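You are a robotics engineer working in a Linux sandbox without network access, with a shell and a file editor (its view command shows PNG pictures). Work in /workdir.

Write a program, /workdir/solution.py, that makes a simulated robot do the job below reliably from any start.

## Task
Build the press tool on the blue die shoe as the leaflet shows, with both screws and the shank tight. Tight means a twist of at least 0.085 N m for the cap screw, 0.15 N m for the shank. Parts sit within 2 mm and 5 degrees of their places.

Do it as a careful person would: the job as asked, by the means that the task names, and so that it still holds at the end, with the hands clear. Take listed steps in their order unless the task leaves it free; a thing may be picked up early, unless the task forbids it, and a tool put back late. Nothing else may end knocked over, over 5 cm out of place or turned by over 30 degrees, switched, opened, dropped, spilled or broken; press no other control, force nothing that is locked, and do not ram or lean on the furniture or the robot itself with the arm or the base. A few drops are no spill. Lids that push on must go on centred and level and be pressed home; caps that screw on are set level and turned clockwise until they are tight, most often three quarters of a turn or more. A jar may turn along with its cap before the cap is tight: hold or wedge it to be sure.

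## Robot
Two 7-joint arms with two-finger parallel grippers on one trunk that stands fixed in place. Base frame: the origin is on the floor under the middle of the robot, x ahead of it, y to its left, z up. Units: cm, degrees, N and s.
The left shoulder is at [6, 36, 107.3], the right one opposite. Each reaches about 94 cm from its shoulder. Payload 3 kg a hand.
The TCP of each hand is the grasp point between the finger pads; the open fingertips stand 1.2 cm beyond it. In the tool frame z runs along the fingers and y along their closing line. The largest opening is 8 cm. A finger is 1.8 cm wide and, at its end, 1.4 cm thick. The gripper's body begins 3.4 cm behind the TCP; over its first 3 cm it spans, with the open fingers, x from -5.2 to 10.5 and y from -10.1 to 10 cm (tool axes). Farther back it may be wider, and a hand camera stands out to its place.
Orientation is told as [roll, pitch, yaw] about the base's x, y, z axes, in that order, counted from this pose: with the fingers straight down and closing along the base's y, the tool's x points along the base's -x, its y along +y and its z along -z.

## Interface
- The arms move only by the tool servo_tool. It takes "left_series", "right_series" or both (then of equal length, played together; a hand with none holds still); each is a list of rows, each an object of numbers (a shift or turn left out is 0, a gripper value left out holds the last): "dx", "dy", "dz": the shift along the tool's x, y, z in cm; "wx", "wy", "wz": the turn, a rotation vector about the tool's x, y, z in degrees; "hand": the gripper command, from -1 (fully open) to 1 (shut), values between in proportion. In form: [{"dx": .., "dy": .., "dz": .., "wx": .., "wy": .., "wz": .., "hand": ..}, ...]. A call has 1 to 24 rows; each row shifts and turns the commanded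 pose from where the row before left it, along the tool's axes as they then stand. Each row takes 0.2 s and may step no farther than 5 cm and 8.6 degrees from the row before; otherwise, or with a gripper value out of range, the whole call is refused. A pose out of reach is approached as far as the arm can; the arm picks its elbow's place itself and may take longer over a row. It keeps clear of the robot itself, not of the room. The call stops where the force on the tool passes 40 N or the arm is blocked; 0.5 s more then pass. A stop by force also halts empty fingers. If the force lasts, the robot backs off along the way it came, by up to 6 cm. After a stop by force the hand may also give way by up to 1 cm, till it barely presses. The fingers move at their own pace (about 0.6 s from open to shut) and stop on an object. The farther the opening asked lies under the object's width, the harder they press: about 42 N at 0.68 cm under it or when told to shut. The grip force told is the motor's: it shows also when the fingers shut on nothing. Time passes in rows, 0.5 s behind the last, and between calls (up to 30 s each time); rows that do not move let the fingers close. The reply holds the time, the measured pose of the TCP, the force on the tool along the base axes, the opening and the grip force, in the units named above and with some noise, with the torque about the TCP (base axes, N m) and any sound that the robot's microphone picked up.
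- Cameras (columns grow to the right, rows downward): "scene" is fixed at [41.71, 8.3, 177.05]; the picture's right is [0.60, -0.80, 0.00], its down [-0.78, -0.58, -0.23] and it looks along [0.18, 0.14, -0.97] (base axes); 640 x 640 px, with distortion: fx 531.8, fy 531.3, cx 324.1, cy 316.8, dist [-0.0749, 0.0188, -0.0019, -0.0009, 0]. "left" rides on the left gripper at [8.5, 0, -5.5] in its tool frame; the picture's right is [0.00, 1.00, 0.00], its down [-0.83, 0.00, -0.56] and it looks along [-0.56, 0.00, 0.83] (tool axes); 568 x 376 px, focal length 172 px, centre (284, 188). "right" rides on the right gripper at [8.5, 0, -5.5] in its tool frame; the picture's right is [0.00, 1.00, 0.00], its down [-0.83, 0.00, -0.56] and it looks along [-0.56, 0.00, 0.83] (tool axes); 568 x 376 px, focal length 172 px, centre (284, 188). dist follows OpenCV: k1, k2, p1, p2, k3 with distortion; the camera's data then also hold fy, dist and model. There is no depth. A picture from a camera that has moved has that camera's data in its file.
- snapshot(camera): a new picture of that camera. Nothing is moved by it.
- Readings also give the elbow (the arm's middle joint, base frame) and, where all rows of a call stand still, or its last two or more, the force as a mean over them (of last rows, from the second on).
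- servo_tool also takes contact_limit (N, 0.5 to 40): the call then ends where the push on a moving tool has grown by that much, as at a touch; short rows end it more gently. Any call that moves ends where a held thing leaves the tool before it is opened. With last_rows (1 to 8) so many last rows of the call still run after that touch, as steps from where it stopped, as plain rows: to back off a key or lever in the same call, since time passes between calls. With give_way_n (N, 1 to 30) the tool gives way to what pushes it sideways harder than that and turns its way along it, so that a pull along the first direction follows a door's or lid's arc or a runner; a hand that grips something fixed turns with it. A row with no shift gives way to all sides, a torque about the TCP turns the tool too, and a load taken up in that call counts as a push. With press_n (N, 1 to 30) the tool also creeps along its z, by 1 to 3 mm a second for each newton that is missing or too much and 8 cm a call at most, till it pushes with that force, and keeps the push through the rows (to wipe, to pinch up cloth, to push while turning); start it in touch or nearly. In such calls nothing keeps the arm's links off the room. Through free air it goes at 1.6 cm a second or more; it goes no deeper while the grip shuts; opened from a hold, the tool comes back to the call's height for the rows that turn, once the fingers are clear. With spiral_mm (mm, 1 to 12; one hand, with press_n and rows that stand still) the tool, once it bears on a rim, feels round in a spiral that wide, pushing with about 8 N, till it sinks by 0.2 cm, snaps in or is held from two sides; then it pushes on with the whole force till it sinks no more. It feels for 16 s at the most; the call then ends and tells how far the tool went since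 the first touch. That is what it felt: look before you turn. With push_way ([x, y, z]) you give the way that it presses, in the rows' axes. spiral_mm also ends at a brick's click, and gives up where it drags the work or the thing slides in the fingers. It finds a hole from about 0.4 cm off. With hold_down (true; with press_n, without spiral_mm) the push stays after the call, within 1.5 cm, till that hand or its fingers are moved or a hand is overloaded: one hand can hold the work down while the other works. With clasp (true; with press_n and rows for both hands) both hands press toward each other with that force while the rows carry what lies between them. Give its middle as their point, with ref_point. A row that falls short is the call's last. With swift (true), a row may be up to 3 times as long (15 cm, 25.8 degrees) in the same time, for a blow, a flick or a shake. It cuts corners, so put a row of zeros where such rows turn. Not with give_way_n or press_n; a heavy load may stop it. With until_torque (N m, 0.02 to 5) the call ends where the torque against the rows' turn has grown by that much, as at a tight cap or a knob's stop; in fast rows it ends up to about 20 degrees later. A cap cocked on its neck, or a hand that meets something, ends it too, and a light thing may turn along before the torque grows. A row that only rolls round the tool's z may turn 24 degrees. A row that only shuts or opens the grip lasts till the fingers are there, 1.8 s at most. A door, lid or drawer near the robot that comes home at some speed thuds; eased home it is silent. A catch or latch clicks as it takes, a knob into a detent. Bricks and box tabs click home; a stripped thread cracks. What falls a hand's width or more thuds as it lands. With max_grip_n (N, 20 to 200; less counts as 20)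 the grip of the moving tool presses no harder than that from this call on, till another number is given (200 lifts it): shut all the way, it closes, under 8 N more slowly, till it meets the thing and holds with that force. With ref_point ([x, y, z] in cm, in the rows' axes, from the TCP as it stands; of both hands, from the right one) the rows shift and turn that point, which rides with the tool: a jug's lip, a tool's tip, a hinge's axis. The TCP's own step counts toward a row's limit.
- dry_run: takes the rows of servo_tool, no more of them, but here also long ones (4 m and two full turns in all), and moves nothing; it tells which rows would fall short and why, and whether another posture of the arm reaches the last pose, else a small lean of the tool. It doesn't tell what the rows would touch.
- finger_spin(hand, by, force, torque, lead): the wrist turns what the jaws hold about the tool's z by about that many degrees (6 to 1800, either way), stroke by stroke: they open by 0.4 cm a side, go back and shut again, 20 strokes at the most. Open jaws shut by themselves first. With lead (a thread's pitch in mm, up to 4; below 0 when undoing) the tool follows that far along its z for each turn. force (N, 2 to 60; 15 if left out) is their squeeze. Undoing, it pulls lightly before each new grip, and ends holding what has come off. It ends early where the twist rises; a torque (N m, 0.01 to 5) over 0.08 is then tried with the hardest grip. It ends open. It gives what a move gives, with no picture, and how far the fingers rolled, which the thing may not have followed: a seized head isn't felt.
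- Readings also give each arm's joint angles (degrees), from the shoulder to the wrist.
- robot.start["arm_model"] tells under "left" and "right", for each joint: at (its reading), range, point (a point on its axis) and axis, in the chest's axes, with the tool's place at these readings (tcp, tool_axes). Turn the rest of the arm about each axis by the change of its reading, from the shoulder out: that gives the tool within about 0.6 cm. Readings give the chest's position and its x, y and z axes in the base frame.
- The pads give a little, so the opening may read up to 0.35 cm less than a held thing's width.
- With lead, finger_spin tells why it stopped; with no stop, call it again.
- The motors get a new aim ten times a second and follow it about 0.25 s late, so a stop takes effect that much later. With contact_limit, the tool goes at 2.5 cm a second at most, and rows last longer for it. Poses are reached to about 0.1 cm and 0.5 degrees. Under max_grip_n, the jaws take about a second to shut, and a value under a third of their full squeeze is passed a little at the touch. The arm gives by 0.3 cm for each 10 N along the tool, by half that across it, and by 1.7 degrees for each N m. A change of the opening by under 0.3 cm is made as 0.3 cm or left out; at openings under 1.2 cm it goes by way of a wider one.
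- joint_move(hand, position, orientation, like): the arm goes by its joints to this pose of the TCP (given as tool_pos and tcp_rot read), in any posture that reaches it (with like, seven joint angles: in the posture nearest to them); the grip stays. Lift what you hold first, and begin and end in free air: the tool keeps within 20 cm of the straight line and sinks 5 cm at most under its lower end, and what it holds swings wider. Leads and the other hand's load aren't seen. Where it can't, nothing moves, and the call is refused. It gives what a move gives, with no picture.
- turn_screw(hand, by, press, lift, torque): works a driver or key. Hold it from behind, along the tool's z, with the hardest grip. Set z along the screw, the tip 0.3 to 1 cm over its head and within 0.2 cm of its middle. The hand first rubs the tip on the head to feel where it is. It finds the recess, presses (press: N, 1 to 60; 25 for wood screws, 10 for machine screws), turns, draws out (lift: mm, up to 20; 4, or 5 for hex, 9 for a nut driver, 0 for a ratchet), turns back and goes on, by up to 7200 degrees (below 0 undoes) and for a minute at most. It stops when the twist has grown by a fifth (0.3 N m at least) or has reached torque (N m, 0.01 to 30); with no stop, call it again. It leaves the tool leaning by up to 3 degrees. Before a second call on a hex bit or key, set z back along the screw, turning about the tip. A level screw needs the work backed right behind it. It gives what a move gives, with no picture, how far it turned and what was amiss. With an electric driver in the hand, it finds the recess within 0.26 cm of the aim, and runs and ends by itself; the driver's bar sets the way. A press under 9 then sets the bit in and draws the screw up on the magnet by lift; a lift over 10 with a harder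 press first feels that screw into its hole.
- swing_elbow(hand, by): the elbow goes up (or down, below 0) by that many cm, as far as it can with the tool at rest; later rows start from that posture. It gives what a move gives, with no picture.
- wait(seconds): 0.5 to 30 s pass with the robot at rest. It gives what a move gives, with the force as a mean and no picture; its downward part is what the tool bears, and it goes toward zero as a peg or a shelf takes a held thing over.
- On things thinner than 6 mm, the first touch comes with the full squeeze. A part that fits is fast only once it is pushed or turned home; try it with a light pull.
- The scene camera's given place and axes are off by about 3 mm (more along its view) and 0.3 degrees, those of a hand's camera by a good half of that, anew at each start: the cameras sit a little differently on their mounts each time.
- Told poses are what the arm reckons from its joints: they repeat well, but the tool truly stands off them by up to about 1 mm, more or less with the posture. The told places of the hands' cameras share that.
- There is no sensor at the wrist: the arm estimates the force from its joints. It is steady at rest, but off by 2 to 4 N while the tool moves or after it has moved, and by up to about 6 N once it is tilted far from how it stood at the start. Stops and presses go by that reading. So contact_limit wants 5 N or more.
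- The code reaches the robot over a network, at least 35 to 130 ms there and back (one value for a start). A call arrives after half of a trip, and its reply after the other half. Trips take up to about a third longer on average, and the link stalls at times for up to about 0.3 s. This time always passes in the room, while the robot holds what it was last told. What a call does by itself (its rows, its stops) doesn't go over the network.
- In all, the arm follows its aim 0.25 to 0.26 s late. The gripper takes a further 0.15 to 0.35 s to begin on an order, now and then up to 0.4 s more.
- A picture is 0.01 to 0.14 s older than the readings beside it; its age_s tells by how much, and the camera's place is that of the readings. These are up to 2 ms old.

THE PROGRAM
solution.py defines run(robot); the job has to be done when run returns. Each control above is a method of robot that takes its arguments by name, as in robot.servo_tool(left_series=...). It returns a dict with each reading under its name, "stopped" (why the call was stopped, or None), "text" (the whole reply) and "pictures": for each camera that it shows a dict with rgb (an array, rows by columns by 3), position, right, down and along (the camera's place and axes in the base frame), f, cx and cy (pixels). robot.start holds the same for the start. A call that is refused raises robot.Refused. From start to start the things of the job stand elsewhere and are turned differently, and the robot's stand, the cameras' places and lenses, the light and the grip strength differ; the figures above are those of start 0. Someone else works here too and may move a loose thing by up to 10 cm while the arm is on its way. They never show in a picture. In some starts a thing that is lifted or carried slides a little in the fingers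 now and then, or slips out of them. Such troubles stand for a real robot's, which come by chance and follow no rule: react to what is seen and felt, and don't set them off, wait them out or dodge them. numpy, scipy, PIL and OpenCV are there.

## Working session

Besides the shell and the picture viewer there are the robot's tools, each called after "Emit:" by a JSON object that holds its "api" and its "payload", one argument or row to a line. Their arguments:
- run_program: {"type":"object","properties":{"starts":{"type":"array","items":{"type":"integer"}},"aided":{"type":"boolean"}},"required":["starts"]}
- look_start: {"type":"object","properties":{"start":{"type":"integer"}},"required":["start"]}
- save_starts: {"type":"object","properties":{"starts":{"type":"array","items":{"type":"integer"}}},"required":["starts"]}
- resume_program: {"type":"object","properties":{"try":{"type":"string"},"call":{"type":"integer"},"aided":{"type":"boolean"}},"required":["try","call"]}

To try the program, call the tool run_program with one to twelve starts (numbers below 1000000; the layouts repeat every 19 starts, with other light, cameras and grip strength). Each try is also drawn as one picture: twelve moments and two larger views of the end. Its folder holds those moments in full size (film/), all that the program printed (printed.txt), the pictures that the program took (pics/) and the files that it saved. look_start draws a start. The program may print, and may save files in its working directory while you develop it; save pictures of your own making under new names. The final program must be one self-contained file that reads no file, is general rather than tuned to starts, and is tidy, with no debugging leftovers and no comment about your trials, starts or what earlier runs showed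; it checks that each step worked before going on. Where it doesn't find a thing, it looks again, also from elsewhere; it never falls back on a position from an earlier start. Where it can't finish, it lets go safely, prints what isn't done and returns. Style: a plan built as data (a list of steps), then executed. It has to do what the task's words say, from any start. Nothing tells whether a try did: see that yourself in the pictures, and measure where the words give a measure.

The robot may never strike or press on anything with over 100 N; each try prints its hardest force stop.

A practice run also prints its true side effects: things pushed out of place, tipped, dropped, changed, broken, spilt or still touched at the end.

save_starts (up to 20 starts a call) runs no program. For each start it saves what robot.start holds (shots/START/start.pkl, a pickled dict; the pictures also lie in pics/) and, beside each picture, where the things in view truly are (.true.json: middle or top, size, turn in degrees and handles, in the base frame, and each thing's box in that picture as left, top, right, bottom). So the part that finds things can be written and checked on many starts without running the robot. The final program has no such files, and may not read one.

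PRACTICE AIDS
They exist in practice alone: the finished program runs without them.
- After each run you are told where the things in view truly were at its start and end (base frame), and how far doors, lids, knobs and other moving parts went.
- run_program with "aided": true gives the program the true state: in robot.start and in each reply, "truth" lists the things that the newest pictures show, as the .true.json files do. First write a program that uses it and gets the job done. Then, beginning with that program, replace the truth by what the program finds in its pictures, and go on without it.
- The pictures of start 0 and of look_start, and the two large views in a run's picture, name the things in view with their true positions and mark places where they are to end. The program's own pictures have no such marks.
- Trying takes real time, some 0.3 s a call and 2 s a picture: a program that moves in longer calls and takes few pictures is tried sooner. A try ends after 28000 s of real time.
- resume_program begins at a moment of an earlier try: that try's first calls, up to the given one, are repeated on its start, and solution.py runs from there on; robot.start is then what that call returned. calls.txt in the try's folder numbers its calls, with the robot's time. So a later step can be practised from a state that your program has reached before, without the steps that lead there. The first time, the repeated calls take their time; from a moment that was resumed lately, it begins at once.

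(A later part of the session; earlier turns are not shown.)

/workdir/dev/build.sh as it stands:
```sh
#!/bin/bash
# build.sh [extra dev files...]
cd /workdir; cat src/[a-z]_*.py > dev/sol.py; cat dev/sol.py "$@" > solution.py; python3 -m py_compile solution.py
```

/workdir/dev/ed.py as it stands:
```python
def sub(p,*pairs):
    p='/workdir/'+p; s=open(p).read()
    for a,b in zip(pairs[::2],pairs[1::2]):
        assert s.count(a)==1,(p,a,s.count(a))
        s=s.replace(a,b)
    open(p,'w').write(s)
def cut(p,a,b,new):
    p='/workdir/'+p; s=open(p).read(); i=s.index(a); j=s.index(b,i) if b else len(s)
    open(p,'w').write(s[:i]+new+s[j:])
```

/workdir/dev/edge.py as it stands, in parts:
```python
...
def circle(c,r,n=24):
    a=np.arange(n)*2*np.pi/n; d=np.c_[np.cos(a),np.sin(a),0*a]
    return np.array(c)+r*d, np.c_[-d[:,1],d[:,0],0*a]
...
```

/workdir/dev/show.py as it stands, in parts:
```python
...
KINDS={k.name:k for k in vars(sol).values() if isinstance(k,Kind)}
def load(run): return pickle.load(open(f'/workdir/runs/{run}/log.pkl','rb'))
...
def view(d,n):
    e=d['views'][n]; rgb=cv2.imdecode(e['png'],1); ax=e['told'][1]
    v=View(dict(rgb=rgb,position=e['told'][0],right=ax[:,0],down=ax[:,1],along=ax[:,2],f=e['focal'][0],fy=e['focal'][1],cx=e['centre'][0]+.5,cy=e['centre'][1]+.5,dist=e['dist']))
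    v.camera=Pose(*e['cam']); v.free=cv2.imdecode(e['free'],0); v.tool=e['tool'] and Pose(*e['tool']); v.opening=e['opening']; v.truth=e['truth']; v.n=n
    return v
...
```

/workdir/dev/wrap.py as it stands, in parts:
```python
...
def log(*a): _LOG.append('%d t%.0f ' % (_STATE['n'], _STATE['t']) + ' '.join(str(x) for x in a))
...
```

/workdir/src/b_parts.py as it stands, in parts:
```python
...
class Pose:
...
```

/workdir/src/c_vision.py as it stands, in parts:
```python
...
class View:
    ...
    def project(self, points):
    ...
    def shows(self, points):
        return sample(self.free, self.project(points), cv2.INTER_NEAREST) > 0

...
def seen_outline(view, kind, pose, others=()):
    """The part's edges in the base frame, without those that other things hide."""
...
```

Emit:
{"api": "run_program", "payload": {
  "starts": [0,1,3],
  "aided": true
}}

```text
start 0: the program ran to its end; ended at 289 s after 167 calls; force stops 0; side effects: ds plate is still touched; picture: runs/018_start0/film.png
truly, at the start (base frame, cm): guide pillar middle [57.5, 43.9, 79.3], turned -85.0 degrees; die bush middle [51.7, 11.9, 75.1], turned 88.0 degrees; die spring middle [82.4, 13.4, 75.5], turned 114.0 degrees; punch middle [57.8, 39.4, 77.3], turned -85.0 degrees; guide pillar middle [52.7, 43.5, 79.3], turned -85.0 degrees; die bush middle [60.2, 19.7, 75.1], turned 7.0 degrees; die spring middle [74.3, 20.2, 75.5], turned 88.0 degrees; punch middle [53.0, 39.0, 77.3], turned -85.0 degrees; stripper plate middle [53.4, -15.1, 75.8], turned -91.0 degrees; punch plate middle [60.6, -15.2, 76.0], turned -91.0 degrees; clamp bridge middle [67.8, -15.3, 76.3], turned -91.0 degrees; cap screw middle [58.1, 35.4, 76.7], turned -85.0 degrees; cap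 screw middle [53.3, 35.0, 76.7], turned -85.0 degrees; shank middle [56.1, 30.2, 77.6], turned -85.0 degrees; white tool block middle [55.7, 36.2, 75.3], turned -85.0 degrees; new wheel middle [65.0, 72.0, 75.6], turned -90.0 degrees
truly, at the end (base frame, cm): guide pillar middle [66.0, 0.8, 79.0], turned -124.0 degrees; die bush middle [66.0, 8.5, 76.6], turned 78.0 degrees; die spring middle [65.9, 0.8, 80.0], turned 59.0 degrees; punch middle [57.8, 39.4, 77.3], turned -85.0 degrees; die bush middle [66.0, 5.5, 76.6], turned -4.0 degrees; punch middle [53.0, 39.0, 77.3], turned -85.0 degrees; stripper plate middle [66.0, 7.0, 78.1], turned -90.0 degrees; punch plate middle [65.9, 7.5, 84.8], turned -89.0 degrees; clamp bridge middle [67.8, -15.3, 76.3], turned -91.0 degrees; cap screw middle [58.1, 35.4, 76.7], turned -85.0 degrees; cap screw middle [53.3, 35.0, 76.7], turned -85.0 degrees; shank middle [56.1, 30.2, 77.6], turned -85.0 degrees; wooden rest middle [60.6, -15.2, 74.7], turned -91.0 degrees; leaflet middle [97.4, 10.7, 87.3], turned -88.0 degrees; white tool block middle [55.7, 36.2, 75.3], turned -85.0 degrees; hex driver middle [81.0, -21.4, 80.9], turned -95.0 degrees
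167 put in the punch plate: the punch plate does not go in

start 1: the program ran to its end; ended at 128 s after 67 calls; force stops 0; side effects: none; picture: runs/018_start1/film.png
truly, at the start (base frame, cm): guide pillar middle [66.1, 29.0, 79.3], turned -104.0 degrees; die bush middle [61.9, 40.3, 75.1], turned 64.0 degrees; die spring middle [81.5, 27.1, 75.5], turned -108.0 degrees; punch middle [65.0, 24.6, 77.3], turned -104.0 degrees; guide pillar middle [61.5, 30.2, 79.3], turned -104.0 degrees; die bush middle [47.6, 0.9, 75.1], turned 65.0 degrees; die spring middle [51.7, 9.4, 75.5], turned -118.0 degrees; punch middle [60.4, 25.8, 77.3], turned -104.0 degrees; stripper plate middle [48.8, -33.4, 75.8], turned -84.0 degrees; punch plate middle [56.0, -32.6, 76.0], turned -84.0 degrees; clamp bridge middle [63.1, -31.9, 76.3], turned -84.0 degrees; cap screw middle [64.0, 20.7, 76.7], turned -104.0 degrees; cap screw middle [59.4, 21.9, 76.7], turned -104.0 degrees; shank middle [60.5, 16.5, 77.6], turned -104.0 degrees; hex driver middle [68.8, -16.2, 80.9], turned -128.0 degrees; white tool block middle [61.9, 22.3, 75.3], turned -104.0 degrees
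truly, at the end (base frame, cm): guide pillar middle [61.0, 3.2, 79.0], turned -130.0 degrees; die bush middle [66.5, 40.4, 75.0], turned 95.0 degrees; die spring middle [81.5, 27.1, 75.5], turned -108.0 degrees; punch middle [65.0, 24.6, 77.3], turned -104.0 degrees; guide pillar middle [61.0, -9.2, 79.0], turned -127.0 degrees; die bush middle [47.6, 0.9, 75.1], turned 65.0 degrees; die spring middle [51.7, 9.4, 75.5], turned -118.0 degrees; punch middle [60.4, 25.8, 77.3], turned -104.0 degrees; stripper plate middle [48.8, -33.4, 75.8], turned -84.0 degrees; punch plate middle [56.0, -32.6, 76.0], turned -84.0 degrees; clamp bridge middle [63.1, -31.9, 76.3], turned -84.0 degrees; cap screw middle [64.0, 20.7, 76.7], turned -104.0 degrees; cap screw middle [59.4, 21.9, 76.7], turned -104.0 degrees; shank middle [60.5, 16.5, 77.6], turned -104.0 degrees; white tool block middle [61.9, 22.3, 75.3], turned -104.0 degrees; wooden rest middle [56.0, -32.6, 74.7], turned -84.0 degrees
67 put in the left die bush: the left arm did not get there: stopped in row 5 (left hand): the held thing left the tool; the commanded pose is now the measured one

start 3: the program ran to its end; ended at 832 s after 492 calls; force stops 0; side effects: none; picture: runs/018_start3/film.png
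truly, at the start (base frame, cm): guide pillar middle [57.2, 28.9, 79.3], turned -118.0 degrees; die bush middle [64.7, 47.9, 75.1], turned -113.0 degrees; die spring middle [73.3, 8.1, 75.5], turned 178.0 degrees; punch middle [55.0, 24.9, 77.3], turned -118.0 degrees; guide pillar middle [52.9, 31.2, 79.3], turned -118.0 degrees; die bush middle [72.1, 21.9, 75.1], turned -126.0 degrees; die spring middle [73.1, -4.6, 75.5], turned -126.0 degrees; punch middle [50.8, 27.2, 77.3], turned -118.0 degrees; stripper plate middle [48.8, -25.3, 75.8], turned -68.0 degrees; punch plate middle [55.4, -22.6, 76.0], turned -68.0 degrees; clamp bridge middle [62.1, -19.9, 76.3], turned -68.0 degrees; cap screw middle [53.1, 21.4, 76.7], turned -118.0 degrees; cap screw middle [48.9, 23.7, 76.7], turned -118.0 degrees; shank middle [48.6, 18.2, 77.6], turned -118.0 degrees; white tool block middle [51.5, 23.4, 75.3], turned -118.0 degrees; wooden rest middle [55.4, -22.6, 74.7], turned -68.0 degrees
truly, at the end (base frame, cm): guide pillar middle [60.8, -4.2, 79.0], turned -146.0 degrees; die spring middle [60.8, -4.2, 80.0], turned 135.0 degrees; guide pillar middle [61.2, 8.2, 79.0], turned -146.0 degrees; stripper plate middle [61.0, 2.0, 78.1], turned -91.0 degrees; punch plate middle [61.0, 2.0, 82.1], turned -93.0 degrees; clamp bridge middle [61.0, 2.0, 83.6], turned -95.0 degrees; cap screw middle [60.8, -1.7, 84.1], turned -82.0 degrees; cap screw middle [61.2, 5.7, 84.1], turned 36.0 degrees; shank middle [61.0, 2.0, 85.6], turned -134.0 degrees; hex driver middle [76.6, -19.3, 80.9], turned -80.0 degrees; wooden rest middle [55.4, -22.6, 74.7], turned -68.0 degrees; new wheel middle [60.0, 67.0, 75.6], turned -90.0 degrees; driver stand middle [76.6, -19.6, 76.0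], turned -80.0 degrees; white tool block middle [51.5, 23.4, 75.3], turned -118.0 degrees
```

```bash
cd /workdir; cat > dev/lg.sh <<'E'
#!/bin/bash
# lg.sh run from to [grep pattern] : log lines by my call number
awk -v a=$2 -v b=$3 '$1>=a&&$1<=b' /workdir/runs/$1/log.txt | grep -E "${4:-.}" | sed -E 's/ tilt \[-?0\. +-?0\.\]//; s/, /,/g; s/ +/ /g; s/ ey -?[0-9]+//; s/ t[0-9]+ / /; s/stopped in row ([0-9]+) \([a-z ]+\)/r\1/' | cut -c1-${W:-230}
E
chmod +x dev/lg.sh; dev/lg.sh 018_start0 149 163; echo; dev/lg.sh 018_start1 58 70; echo; dev/lg.sh 018_start3 0 600 "STEP|PLAN"
```

```text
149 fit sight<fit die shoe [149] [66.04 6.97 74.03] yaw -90.1 moved [-0.01 0.03 0.03] sup 1.00 
149 fit sight<fit die spring [149] [66.12 0.73 78.66] yaw -90.0 moved [ 0.06 -0.01 0.05] sup 1.00 TRUE err [0.02 0.03 0.16] y53.0 t0
149 STEP put in the punch plate
149 PLAN punch plate right cost 2.4 [ 60.6 -15.46 76.38] yaw 89 lean -0
150 move<travel l [58.03,53.0,105.03] [0.1,-0.1,-0.2] F [-0.6,0.5,0.0] Tz 0.12 w 2.9 0.1 
151 move<travel r [60.61,-15.42,84.65] [0.0,0.1,89.0] F [-2.2,2.5,-0.8] Tz 0.07 w 5.49 0.1 
152 fit sight<sight_loose punch plate [152] [ 60.73 -15.08 75.49] yaw -90.8 moved [0.12 0.02 0. ] sup 0.96 TRUE err [0.13 0.12 0.09] y-91.0 t0
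153 move<take r [60.73,-15.41,78.64] [0.0,0.1,89.0] F [-2.5,0.7,-0.2] Tz 0.07 w 5.49 0.1 
154 fit sight<sight_loose punch plate [154] [ 60.75 -15.11 75.51] yaw -90.8 moved [ 0.02 -0.03 0.02] sup 0.85 TRUE err [0.15 0.09 0.11] y-91.0 t0
154 fit sight<sight_loose punch plate [152,154] [ 60.75 -15.1 75.51] yaw -90.8 moved [-0.01 0.01 -0. ] sup 0.91 TRUE err [0.15 0.1 0.11] y-91.0 t0
155 feel<take r contact=8 [60.82,-15.42,76.45] [0.0,0.1,89.0] F [-3.3,1.5,-0.4] Tz 0.08 w 5.49 0.2 
156 fingers<take r [60.77,-15.45,76.41] [0.0,0.2,89.4] F [-1.5,0.5,0.8] Tz -0.03 w 3.99 42.1 
157 feel<take r contact=18 [60.71,-15.42,78.9] [0.0,0.2,89.4] F [-1.0,0.2,-7.8] Tz -0.18 w 3.99 41.9 
158 move<travel r [61.49,6.6,87.45] [-0.2,0.1,89.7] F [-1.1,0.3,-6.4] Tz -0.1 w 3.99 42.2 
159 fit check_load<bring punch plate [159] [61.53 6.69 86.69] yaw -90.2 tilt [-0.2 0.6] moved [ 0.03 -0.26 0.14] sup 0.58 TRUE err [ 0.03 -0.2 0.29] y-90.0 t0
159 fit check_load<bring punch plate [159] [61.5 6.95 86.55] yaw -90.3 tilt [-0.2 -0.1] moved [ 0. 0. -0.] sup 0.47 TRUE err [-0.01 0.05 0.15] y-90.0 t0
159 fit sight<aim_at die shoe [159] [66.02 7.09 74.07] yaw -89.9 moved [-0.02 0.12 0.04] sup 1.00 
159 fit sight_leaning<aim_at guide pillar [159] [66.01 13.29 74.57] yaw -89.9 moved [0. 0. 0.] sup 0.00 TRUE err [-0.09 12.49 0.07] y-124.0 t1
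159 fit sight_leaning<aim_at guide pillar [159] [66.02 0.9 74.57] yaw -89.9 tilt [ 1.4 -0.4] moved [-0.02 0.01 -0. ] sup 0.70 TRUE err [0.02 0.07 0.07] y-124.0 t1
160 move<bring r [66.23,7.04,85.91] [-0.1,-0.5,91.3] F [-1.5,2.0,-5.6] Tz -0.11 w 3.99 42.0 
161 fit check_load<bring punch plate [161] [66.15 6.44 85.5 ] yaw -88.9 tilt [-0. 1.3] moved [ 0.03 -0.62 0.38] sup 0.38 TRUE err [-0.15 -0.84 0.6 ] y-89.0 t1
161 fit check_load<bring punch plate [161] [66.12 7.06 85.12] yaw -88.6 moved [0. 0. 0.] sup 0.25 TRUE err [-0.18 -0.24 0.22] y-89.0 t1
162 move<bring r [66.28,7.03,84.75] [-0.1,-0.5,91.3] F [-1.9,0.7,-6.1] Tz -0.03 w 3.99 42.1 
163 feel<lower r contact=7.0 [66.21,7.08,84.56] [-0.1,-0.4,90.8] F [-0.2,1.6,-4.8] Tz -0.03 w 3.99 41.5 !! r4: touch

58 move<fit l [58.16,-8.95,90.0] [-1.5,-2.6,-90.2] F [0.3,-1.7,-0.2] Tz 0.2 w 2.13 0.1 
59 fit sight<fit die shoe [59] [60.97 -3. 74.04] yaw -90.1 moved [-0.01 -0.01 0.02] sup 1.00 
59 fit sight<fit guide pillar [59] [60.94 -8.99 74.68] yaw -90.1 moved [ 0.06 -0.2 0.07] sup 0.82 TRUE err [-0.06 0.21 0.18] y-127.0 t0
59 STEP put in the left die bush
59 PLAN die bush left cost 2.4 [61.98 40.38 76.4 ] yaw -50 lean -0
60 move<travel l [61.96,40.37,84.23] [0.0,-0.1,-50.1] F [0.6,0.2,0.0] Tz 0.1 w 3.54 0.0 
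61 fit sight<sight_loose die bush [61] [61.97 40.23 74. ] yaw 0.0 moved [-0.01 -0.14 -0. ] sup 0.86 TRUE err [ 0.07 -0.07 -0. ] y64.0 t0
62 move<take l [61.96,40.24,78.27] [0.0,-0.1,-50.1] F [-0.5,0.8,2.2] Tz 0.2 w 3.54 0.2 
63 fit sight<sight_loose die bush [63] [61.96 40.29 73.99] yaw 0.0 moved [-0.01 0.06 -0.01] sup 0.90 TRUE err [ 0.06 -0.01 -0.01] y64.0 t0
63 fit sight<sight_loose die bush [61,63] [61.98 40.24 73.96] yaw 0.0 moved [ 0.02 -0.05 -0.03] sup 0.89 TRUE err [ 0.08 -0.06 -0.04] y64.0 t0
64 feel<take l contact=8 [62.0,40.27,76.38] [0.0,-0.1,-50.1] F [-0.1,-0.1,1.1] Tz 0.2 w 3.54 0.1 
65 fingers<take l [61.99,40.28,76.34] [0.0,-0.1,-50.1] F [0.3,-0.1,1.2] Tz 0.24 w 1.89 42.5 
66 feel<take l contact=18 [61.97,40.23,78.77] [-0.1,-0.1,-50.1] F [-0.5,0.9,-0.4] Tz 0.08 w 1.89 43.4 
67 move<travel l [61.87,33.22,87.28] [0.0,-0.1,-56.9] F [0.1,0.7,0.6] Tz 0.02 w 0.0 29.5 !! heard: thud r5: the held thing left the tool
67 PRINT put in the left die bush: the left arm did not get there: r5: the held thing left the tool; the commanded pose is now the measured one

0 STEP find the parts
9 STEP measure the cameras
23 STEP fetch each far die bush
23 STEP fetch each far die spring
23 STEP put in the left guide pillar
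23 PLAN guide pillar left cost 0.0 [52.9 31.32 82.3 ] yaw -59 lean -0
40 STEP put in the right guide pillar
40 PLAN guide pillar left cost 0.0 [57.11 29.03 82.3 ] yaw -59 lean -0
57 STEP put in the left die bush
57 PLAN die bush left cost 2.6 [72.24 21.89 76.4 ] yaw -70 lean -0
74 STEP put in the right die bush
74 PLAN die bush left cost 9.4 [64.86 48.2 76.51] yaw -40 lean 8
91 STEP put in the stripper plate
91 PLAN stripper plate right cost 7.6 [ 48.95 -25.79 76.29] yaw 112 lean 8
114 STEP put in the left die spring
114 PLAN die spring left cost 2.7 [73.13 -4.57 76.5 ] yaw -60 lean -0
132 STEP put in the right die spring
132 PLAN die spring left cost 2.9 [73.31 8.05 76.5 ] yaw -50 lean -0
149 STEP put in the punch plate
149 PLAN punch plate left cost 2.1 [ 55.36 -22.45 76.37] yaw -68 lean -0
166 STEP put in the left punch
166 PLAN punch left cost 9.1 [54.97 25.07 80.82] yaw -69 lean 8
183 STEP put in the right punch
183 PLAN punch right cost 0.0 [50.75 27.37 80.7 ] yaw 111 lean -0
202 STEP put in the clamp bridge
202 PLAN clamp bridge right cost 0.2 [ 62.27 -20.35 77.16] yaw 112 lean -0
219 STEP put in the left cap screw
219 PLAN cap screw right cost 0.0 [48.84 23.85 78.7 ] yaw 111 lean -0
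236 STEP put in the right cap screw
236 PLAN cap screw left cost 0.0 [53.06 21.56 78.7 ] yaw -69 lean -0
254 STEP run down the left cap screw
285 STEP run down the right cap screw
316 STEP tighten the left cap screw
316 PLAN hex driver right cost 0.1 [ 76.59 -19.41 84.95] yaw 76 lean -0
365 STEP tighten the right cap screw
407 STEP put the hex driver back
415 STEP put in the shank
415 PLAN shank left cost 0.0 [48.56 18.31 79. ] yaw -79 lean -0
433 STEP tighten the shank
491 STEP take the hands away
```

```bash
cd /workdir && ls -l --time-style=full-iso runs/018_start*/{solution.py,log.txt,film.png} runs/018_start*/pics/000_left.png runs/008_start0/{solution.py,log.txt,film.png} | awk '{print $7,$9}'; dev/lg.sh 018_start1 30 57 "check_load|lower"; echo; dev/lg.sh 018_start3 228 284 | awk 'NR<22||NR>48'
```

```text
00:00:00.000000000 runs/008_start0/film.png
09:07:37.740665600 runs/008_start0/log.txt
09:01:06.490243318 runs/008_start0/solution.py
00:00:00.000000000 runs/018_start0/film.png
10:29:13.425420136 runs/018_start0/log.txt
00:00:00.000000000 runs/018_start0/pics/000_left.png
10:25:06.585510193 runs/018_start0/solution.py
00:00:00.000000000 runs/018_start1/film.png
10:26:32.626033893 runs/018_start1/log.txt
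00:00:00.000000000 runs/018_start1/pics/000_left.png
10:25:06.326090657 runs/018_start1/solution.py
00:00:00.000000000 runs/018_start3/film.png
10:44:48.545522736 runs/018_start3/log.txt
00:00:00.000000000 runs/018_start3/pics/000_left.png
10:25:06.451255917 runs/018_start3/solution.py
32 fit check_load<bring guide pillar [32] [61.03 2.98 79.31] yaw -129.9 tilt [-0.3 1.3] moved [ 0.05 -0.26 -0.05] sup 0.88 TRUE err [ 0. -0.02 0.01] y-130.0 t0
32 fit check_load<bring guide pillar [32] [60.98 3.24 79.36] yaw -129.9 tilt [-0.1 0.1] moved [ 0. 0. -0.] sup 0.62 TRUE err [-0.02 0.15 0.06] y-130.0 t0
34 fit check_load<bring guide pillar [34] [61. 4.14 78.17] yaw -130.1 tilt [-0.3 -4.5] moved [0.02 0.96 0.2 ] sup 0.60 TRUE err [-0.03 0.49 0.16] y-130.0 t1
34 fit check_load<bring guide pillar [34] [60.98 3.18 77.97] yaw -130.0 tilt [-0.2 0.2] moved [0. 0. 0.] sup 0.50 TRUE err [-0.04 -0.11 -0.03] y-130.0 t1
36 feel<lower l contact=7.0 [61.02,3.33,82.01] [-0.4,0.7,-89.9] F [1.5,-2.2,1.0] Tz 0.13 w 1.34 42.5 !! r11: touch
49 fit check_load<bring guide pillar [49] [60.93 -9.42 79.33] yaw -129.8 tilt [-0.3 1. ] moved [ 0.04 -0.21 -0.02] sup 0.84 TRUE err [ 0.01 -0.05 0.03] y-130.0 t0
49 fit check_load<bring guide pillar [49] [60.89 -9.21 79.36] yaw -129.8 tilt [-0.1 -0.1] moved [ 0. -0. 0.] sup 0.64 TRUE err [-0.01 0.08 0.06] y-130.0 t0
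51 fit check_load<bring guide pillar [51] [60.98 -8.22 78.16] yaw -130.0 tilt [-0.2 -4.6] moved [0.04 0.88 0.18] sup 0.64 TRUE err [-0.04 0.51 0.15] y-130.0 t1
51 fit check_load<bring guide pillar [51] [60.93 -9.1 77.98] yaw -129.9 tilt [ 0. -0.1] moved [ 0. -0. 0.] sup 0.42 TRUE err [-0.06 -0.02 -0.02] y-130.0 t1
53 feel<lower l contact=7.0 [61.14,-9.33,83.91] [-0.4,-2.9,-90.1] F [0.1,0.4,1.3] Tz 0.13 w 1.34 42.8 !! r5: touch
54 feel<lower l contact=9 [61.12,-9.33,83.91] [-0.4,-2.9,-90.1] F [0.1,0.6,1.7] Tz 0.07 w 1.34 43.2 !! r4: touch
55 lower<fit l press_n=10 spiral_=3 [61.15,-8.99,82.02] [-1.5,-2.6,-90.2] F [-1.1,-0.5,1.4] Tz 0.0 w 1.34 43.5 !! the left tool went since the first touch: [-0.01,0.37,-1.9] r4: it sank and bears again,or is held from two sides

228 fit check_load<bring cap screw [228] [60.91 6.05 87.39] yaw -139.9 tilt [ 0.2 -1.4] moved [-0.02 0.21 -0.09] sup 0.71 TRUE err [ 0.01 0.11 -0.06] y-140.0 t1
228 fit check_load<bring cap screw [228] [60.93 5.85 87.48] yaw -139.9 tilt [-0. 0.2] moved [-0. 0. 0.] sup 0.55 TRUE err [ 0.03 -0.05 0.03] y-140.0 t1
228 fit sight<aim_at clamp bridge [228] [60.57 1.57 82.84] yaw -90.6 moved [-0.04 0.01 0.05] sup 0.94 TRUE err [-0.03 -0.03 0.14] y-91.0 t0
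229 move<bring r [60.57,5.22,89.65] [-0.2,1.7,90.1] F [-0.4,-2.3,1.0] Tz 0.13 w 0.9 23.1 
230 fit check_load<bring cap screw [230] [60.67 4.49 85.6 ] yaw -140.1 tilt [0.1 3.4] moved [ 0. -0.84 -0.58] sup 0.61 TRUE err [ 0.08 -0.72 -0.65] y-140.0 t2
230 fit check_load<bring cap screw [230] [60.67 5.33 86.18] yaw -140.0 tilt [0.1 0.1] moved [-0. -0. -0.] sup 0.67 TRUE err [ 0.07 0.04 -0.07] y-140.0 t2
230 fit sight<aim_at clamp bridge [230] [60.57 1.55 82.83] yaw -90.6 moved [ 0. -0.02 -0.01] sup 0.93 TRUE err [-0.03 -0.05 0.13] y-91.0 t0
231 move<bring r [60.49,5.16,88.42] [-0.2,1.7,90.1] F [-0.5,0.0,1.1] Tz 0.11 w 0.9 23.0 
232 feel<lower r contact=7.0 [60.6,5.18,86.12] [-0.3,1.7,90.1] F [-1.2,-2.2,5.5] Tz 0.08 w 0.9 22.8 
233 fingers<let_go r [60.61,5.18,86.13] [-0.2,1.7,90.1] F [-0.9,-1.5,1.0] Tz 0.07 w 1.69 0.0 
234 back_off<let_go r [60.48,5.14,89.36] [-0.2,1.7,90.1] F [-0.8,-0.4,0.7] Tz -0.1 w 1.69 0.0 
235 move<fit r [57.54,5.1,93.89] [-0.3,1.7,90.1] F [-0.2,-3.1,0.9] Tz 0.02 w 1.69 0.1 
236 fit sight<fit clamp bridge [236] [60.54 1.52 82.88] yaw -90.3 moved [-0.03 -0.03 0.05] sup 0.92 TRUE err [-0.06 -0.08 0.18] y-90.0 t0
236 fit sight<fit cap screw [236] [60.65 5.47 82.63] yaw -90.0 moved [-0.05 0.18 -0.02] sup 0.81 TRUE err [ 0.05 0.27 -0.02] y-139.0 t0
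236 STEP put in the right cap screw
236 PLAN cap screw left cost 0.0 [53.06 21.56 78.7 ] yaw -69 lean -0
237 move<travel r [57.91,-37.91,104.83] [0.1,0.1,0.0] F [-2.3,-1.4,1.4] Tz 0.0 w 1.69 0.2 
238 move<travel l [52.96,21.5,86.44] [0.4,0.0,-68.5] F [0.9,-1.6,1.0] Tz 0.32 w 2.48 0.0 
239 fit sight<sight_loose cap screw [239] [52.97 21.54 75.3 ] yaw -118.5 moved [-0.09 -0.02 -0. ] sup 0.70 TRUE err [-0.13 0.14 0.15] y-118.0 t0
240 move<take l [52.96,21.59,80.37] [0.3,0.2,-68.6] F [0.4,0.2,2.4] Tz 0.18 w 2.48 0.0 
241 fit sight<sight_loose cap screw [241] [53.15 21.19 75.31] yaw -118.5 moved [ 0.18 -0.35 0.01] sup 0.52 TRUE err [ 0.05 -0.21 0.16] y-118.0 t0
262 run_down l [60.64,5.39,86.09] [-0.1,-0.2,55.9] F [1.6,-0.8,1.9] Tz 0.05 w 1.98 0.0 
263 probe [('bridge',[60.6,1.6,83.6],-90.0,0),(' screw',[60.5,-2.1,84.2],-139.0,0),(' screw',[60.5,5.3,84.2],20.0,0)]
264 run_down l [60.59,5.28,86.1] [-0.3,0.0,135.4] F [1.0,0.0,5.1] Tz 0.07 w 0.86 22.9 
265 run_down l [60.61,5.35,86.1] [0.2,-0.3,56.2] F [-0.3,-0.6,1.5] Tz 0.05 w 1.94 0.0 
266 probe [('bridge',[60.6,1.6,83.6],-91.0,0),(' screw',[60.5,-2.1,84.2],-139.0,0),(' screw',[60.7,5.2,84.2],101.0,0)]
267 run_down l [60.55,5.31,86.04] [-0.4,-0.1,135.2] F [-1.0,-0.1,3.8] Tz 0.07 w 0.86 22.9 
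268 run_down l [60.57,5.27,86.08] [0.1,-0.1,56.3] F [0.5,-1.4,2.0] Tz 0.07 w 1.98 0.1 
269 probe [('bridge',[60.6,1.7,83.6],-91.0,0),(' screw',[60.5,-2.1,84.2],-139.0,0),(' screw',[60.7,5.4,84.2],-179.0,2)]
270 run_down l [60.6,5.31,86.09] [-0.1,-0.1,135.4] F [1.0,-1.3,4.7] Tz 0.13 w 0.9 22.9 
271 run_down l [60.64,5.33,86.07] [0.2,0.0,56.3] F [1.7,-1.9,0.9] Tz 0.07 w 2.02 0.1 
272 probe [('bridge',[60.6,1.6,83.6],-91.0,0),(' screw',[60.5,-2.1,84.2],-139.0,0),(' screw',[60.7,5.4,84.2],-98.0,2)]
273 run_down l [60.59,5.29,86.09] [-0.2,0.0,135.1] F [0.9,0.9,5.9] Tz 0.07 w 0.86 23.0 
274 run_down l [60.58,5.26,86.08] [0.1,-0.1,55.9] F [0.6,0.3,1.6] Tz 0.17 w 1.98 0.0 
275 probe [('bridge',[60.6,1.6,83.6],-91.0,0),(' screw',[60.5,-2.1,84.2],-139.0,0),(' screw',[60.6,5.3,84.2],-22.0,0)]
276 run_down l [60.62,5.29,86.09] [-0.1,-0.2,135.3] F [-1.0,0.0,6.0] Tz 0.21 w 0.9 23.2 
277 run_down l [60.59,5.29,86.09] [0.2,-0.3,56.0] F [1.6,-1.4,0.8] Tz 0.16 w 1.98 0.0 
278 probe [('bridge',[60.6,1.6,83.6],-91.0,0),(' screw',[60.5,-2.1,84.2],-139.0,0),(' screw',[60.7,5.4,84.2],58.0,3)]
279 run_down l [60.62,5.32,86.11] [-0.2,0.1,135.6] F [0.5,0.3,6.1] Tz 0.1 w 0.94 23.3 
280 run_down l [60.61,5.31,86.11] [0.1,0.0,55.9] F [0.8,-0.8,0.1] Tz 0.1 w 2.02 0.1 
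281 probe [('bridge',[60.6,1.6,83.6],-90.0,0),(' screw',[60.5,-2.1,84.2],-139.0,0),(' screw',[60.6,5.4,84.2],138.0,0)]
282 run_down l [60.61,5.31,86.12] [-0.5,0.0,135.5] F [1.2,-0.8,5.4] Tz 0.08 w 0.86 22.7 
283 run_down l [60.58,5.36,85.99] [0.1,-0.2,55.9] F [2.7,-1.9,-0.9] Tz 0.11 w 1.98 0.0 
284 probe [('bridge',[60.6,1.6,83.6],-91.0,0),(' screw',[60.5,-2.1,84.2],-140.0,0),(' screw',[60.6,5.4,84.2],-142.0,3)]
```

```bash
cd /workdir && python3 dev/show.py 018_start0 pics/m1.png 3 1.5 120,0,448,340 159 161 018_start1:49
```

```text
(no output)
```

View /workdir/pics/m1.png

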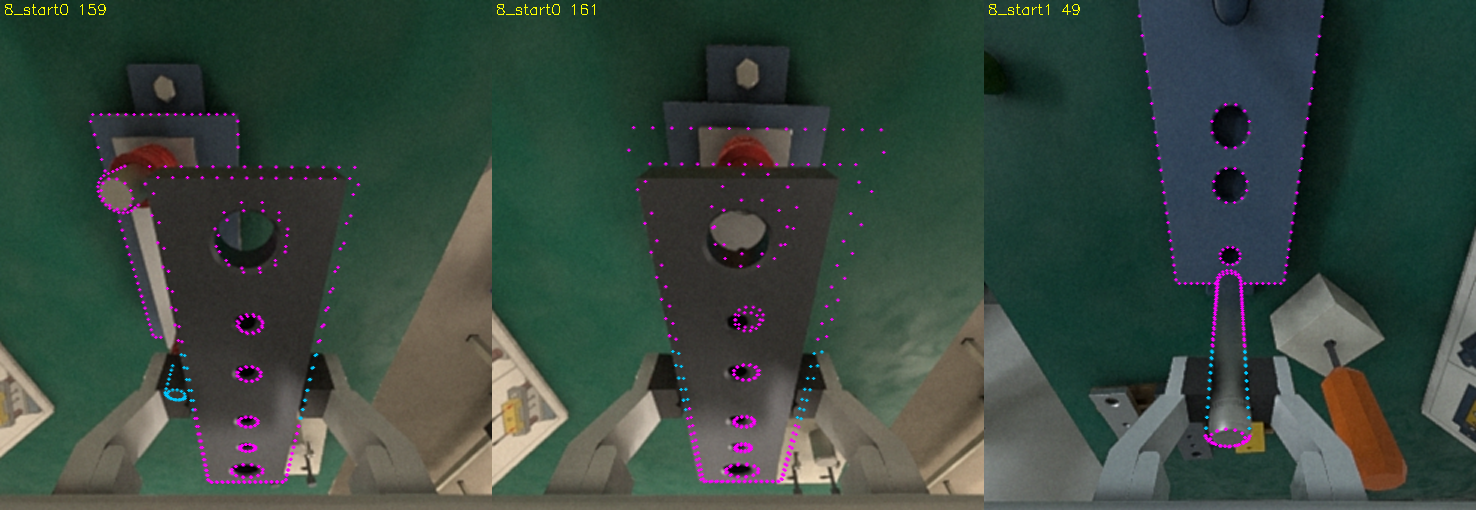

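```bash
cd /workdir
dev/lg.sh 018_start3 433 492 "probe" | sed "s/.*'shank'//" | tr '\n' ' '; dev/lg.sh 018_start3 436 492 "run_down" | sed -E 's/.*Tz ([-0-9.]+) w ([0-9.]+) ([0-9.]+).*/\1(\3)/' | tr '\n' ' '
cat > /tmp/o.py <<'E'
import sys; sys.path.insert(0,'/workdir/dev')
from show import *
rows=[]
for run in ('008_start0','018_start3'):
    d=load(run); seen={}
    for f in d['fits']:
        if (f['who']=='inhand' or 'check_load' in f['who']) and not KINDS[f['kind']].box and f['kind']!='hex driver':
            if f['kind'] not in seen or (run[:3]=='008' and f['n'][0]==seen[f['kind']]['n'][0]+2 and f['kind']!='die bush'): seen[f['kind']]=f
    ims=[]
    for k,f in seen.items():
        v=view(d,f['n'][0]); l,t,r,b,sc=256,165,312,305,4.6
        im=cv2.resize(np.clip(v.rgb[t:b,l:r]*1.4,0,255).astype(np.uint8),None,fx=sc,fy=sc,interpolation=cv2.INTER_CUBIC)
        p,_=seen_outline(v,KINDS[k],Pose(*f['prior']))
        for q,s in zip(v.project(p),v.shows(p)): cv2.circle(im,tuple(np.round(((q+.5-[l,t])*sc-.5)*16).astype(int).tolist()),16,(255,0,255) if s else (0,200,255),-1,cv2.LINE_AA,4)
        ims.append(im)
    rows.append(np.hstack(ims+[ims[0]*0]*(6-len(ims))))
cv2.imwrite('/workdir/pics/m1.png',np.vstack(rows)[...,::-1])
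E
python3 /tmp/o.py
```

```text
,[61.0,2.0,85.9],-47.0,0)] ,[60.8,2.0,85.8],31.0,0)] ,[61.0,2.0,85.7],113.0,0)] ,[60.8,2.0,85.6],-130.0,0)] ,[61.0,2.0,85.6],-131.0,0)] ,[61.0,2.0,85.6],-132.0,0)] ,[60.9,2.0,85.6],-130.0,0)] ,[61.1,2.0,85.6],-128.0,0)] ,[61.0,2.0,85.6],-130.0,0)] ,[60.8,2.0,85.6],-130.0,0)] ,[61.0,2.0,85.6],-134.0,0)] ,[61.0,2.0,85.6],-133.0,0)] ,[61.0,2.0,85.6],-134.0,0)] ,[61.0,2.0,85.6],-134.0,0)] ,[61.0,2.0,85.6],-134.0,0)] ,[61.0,2.0,85.6],-134.0,0)] 0.17(0.1) 0.13(23.0) 0.09(0.0) 0.08(23.0) 0.01(0.1) 0.13(22.7) 0.15(0.1) 0.22(23.3) 0.07(0.0) 0.29(22.8) 0.12(0.0) 0.4(23.0) 0.0(0.1) 0.33(23.1) 0.13(0.1) 0.36(22.6) -0.02(0.1) 0.45(23.0) 0.02(0.1) 0.44(22.8) 0.05(0.1) 0.33(22.3) 0.06(0.1) 0.05(0.2) 0.09(22.8) 0.09(0.1) 0.21(0.1) 0.11(23.3) 0.13(0.2) 0.11(0.0) 0.29(23.2) 0.04(0.0) -0.01(0.0) 0.36(23.3) 0.12(0.0) -0.09(0.1) 0.35(23.0) 0.15(0.1) -0.09(0.0) -0.17(0.1) 
```

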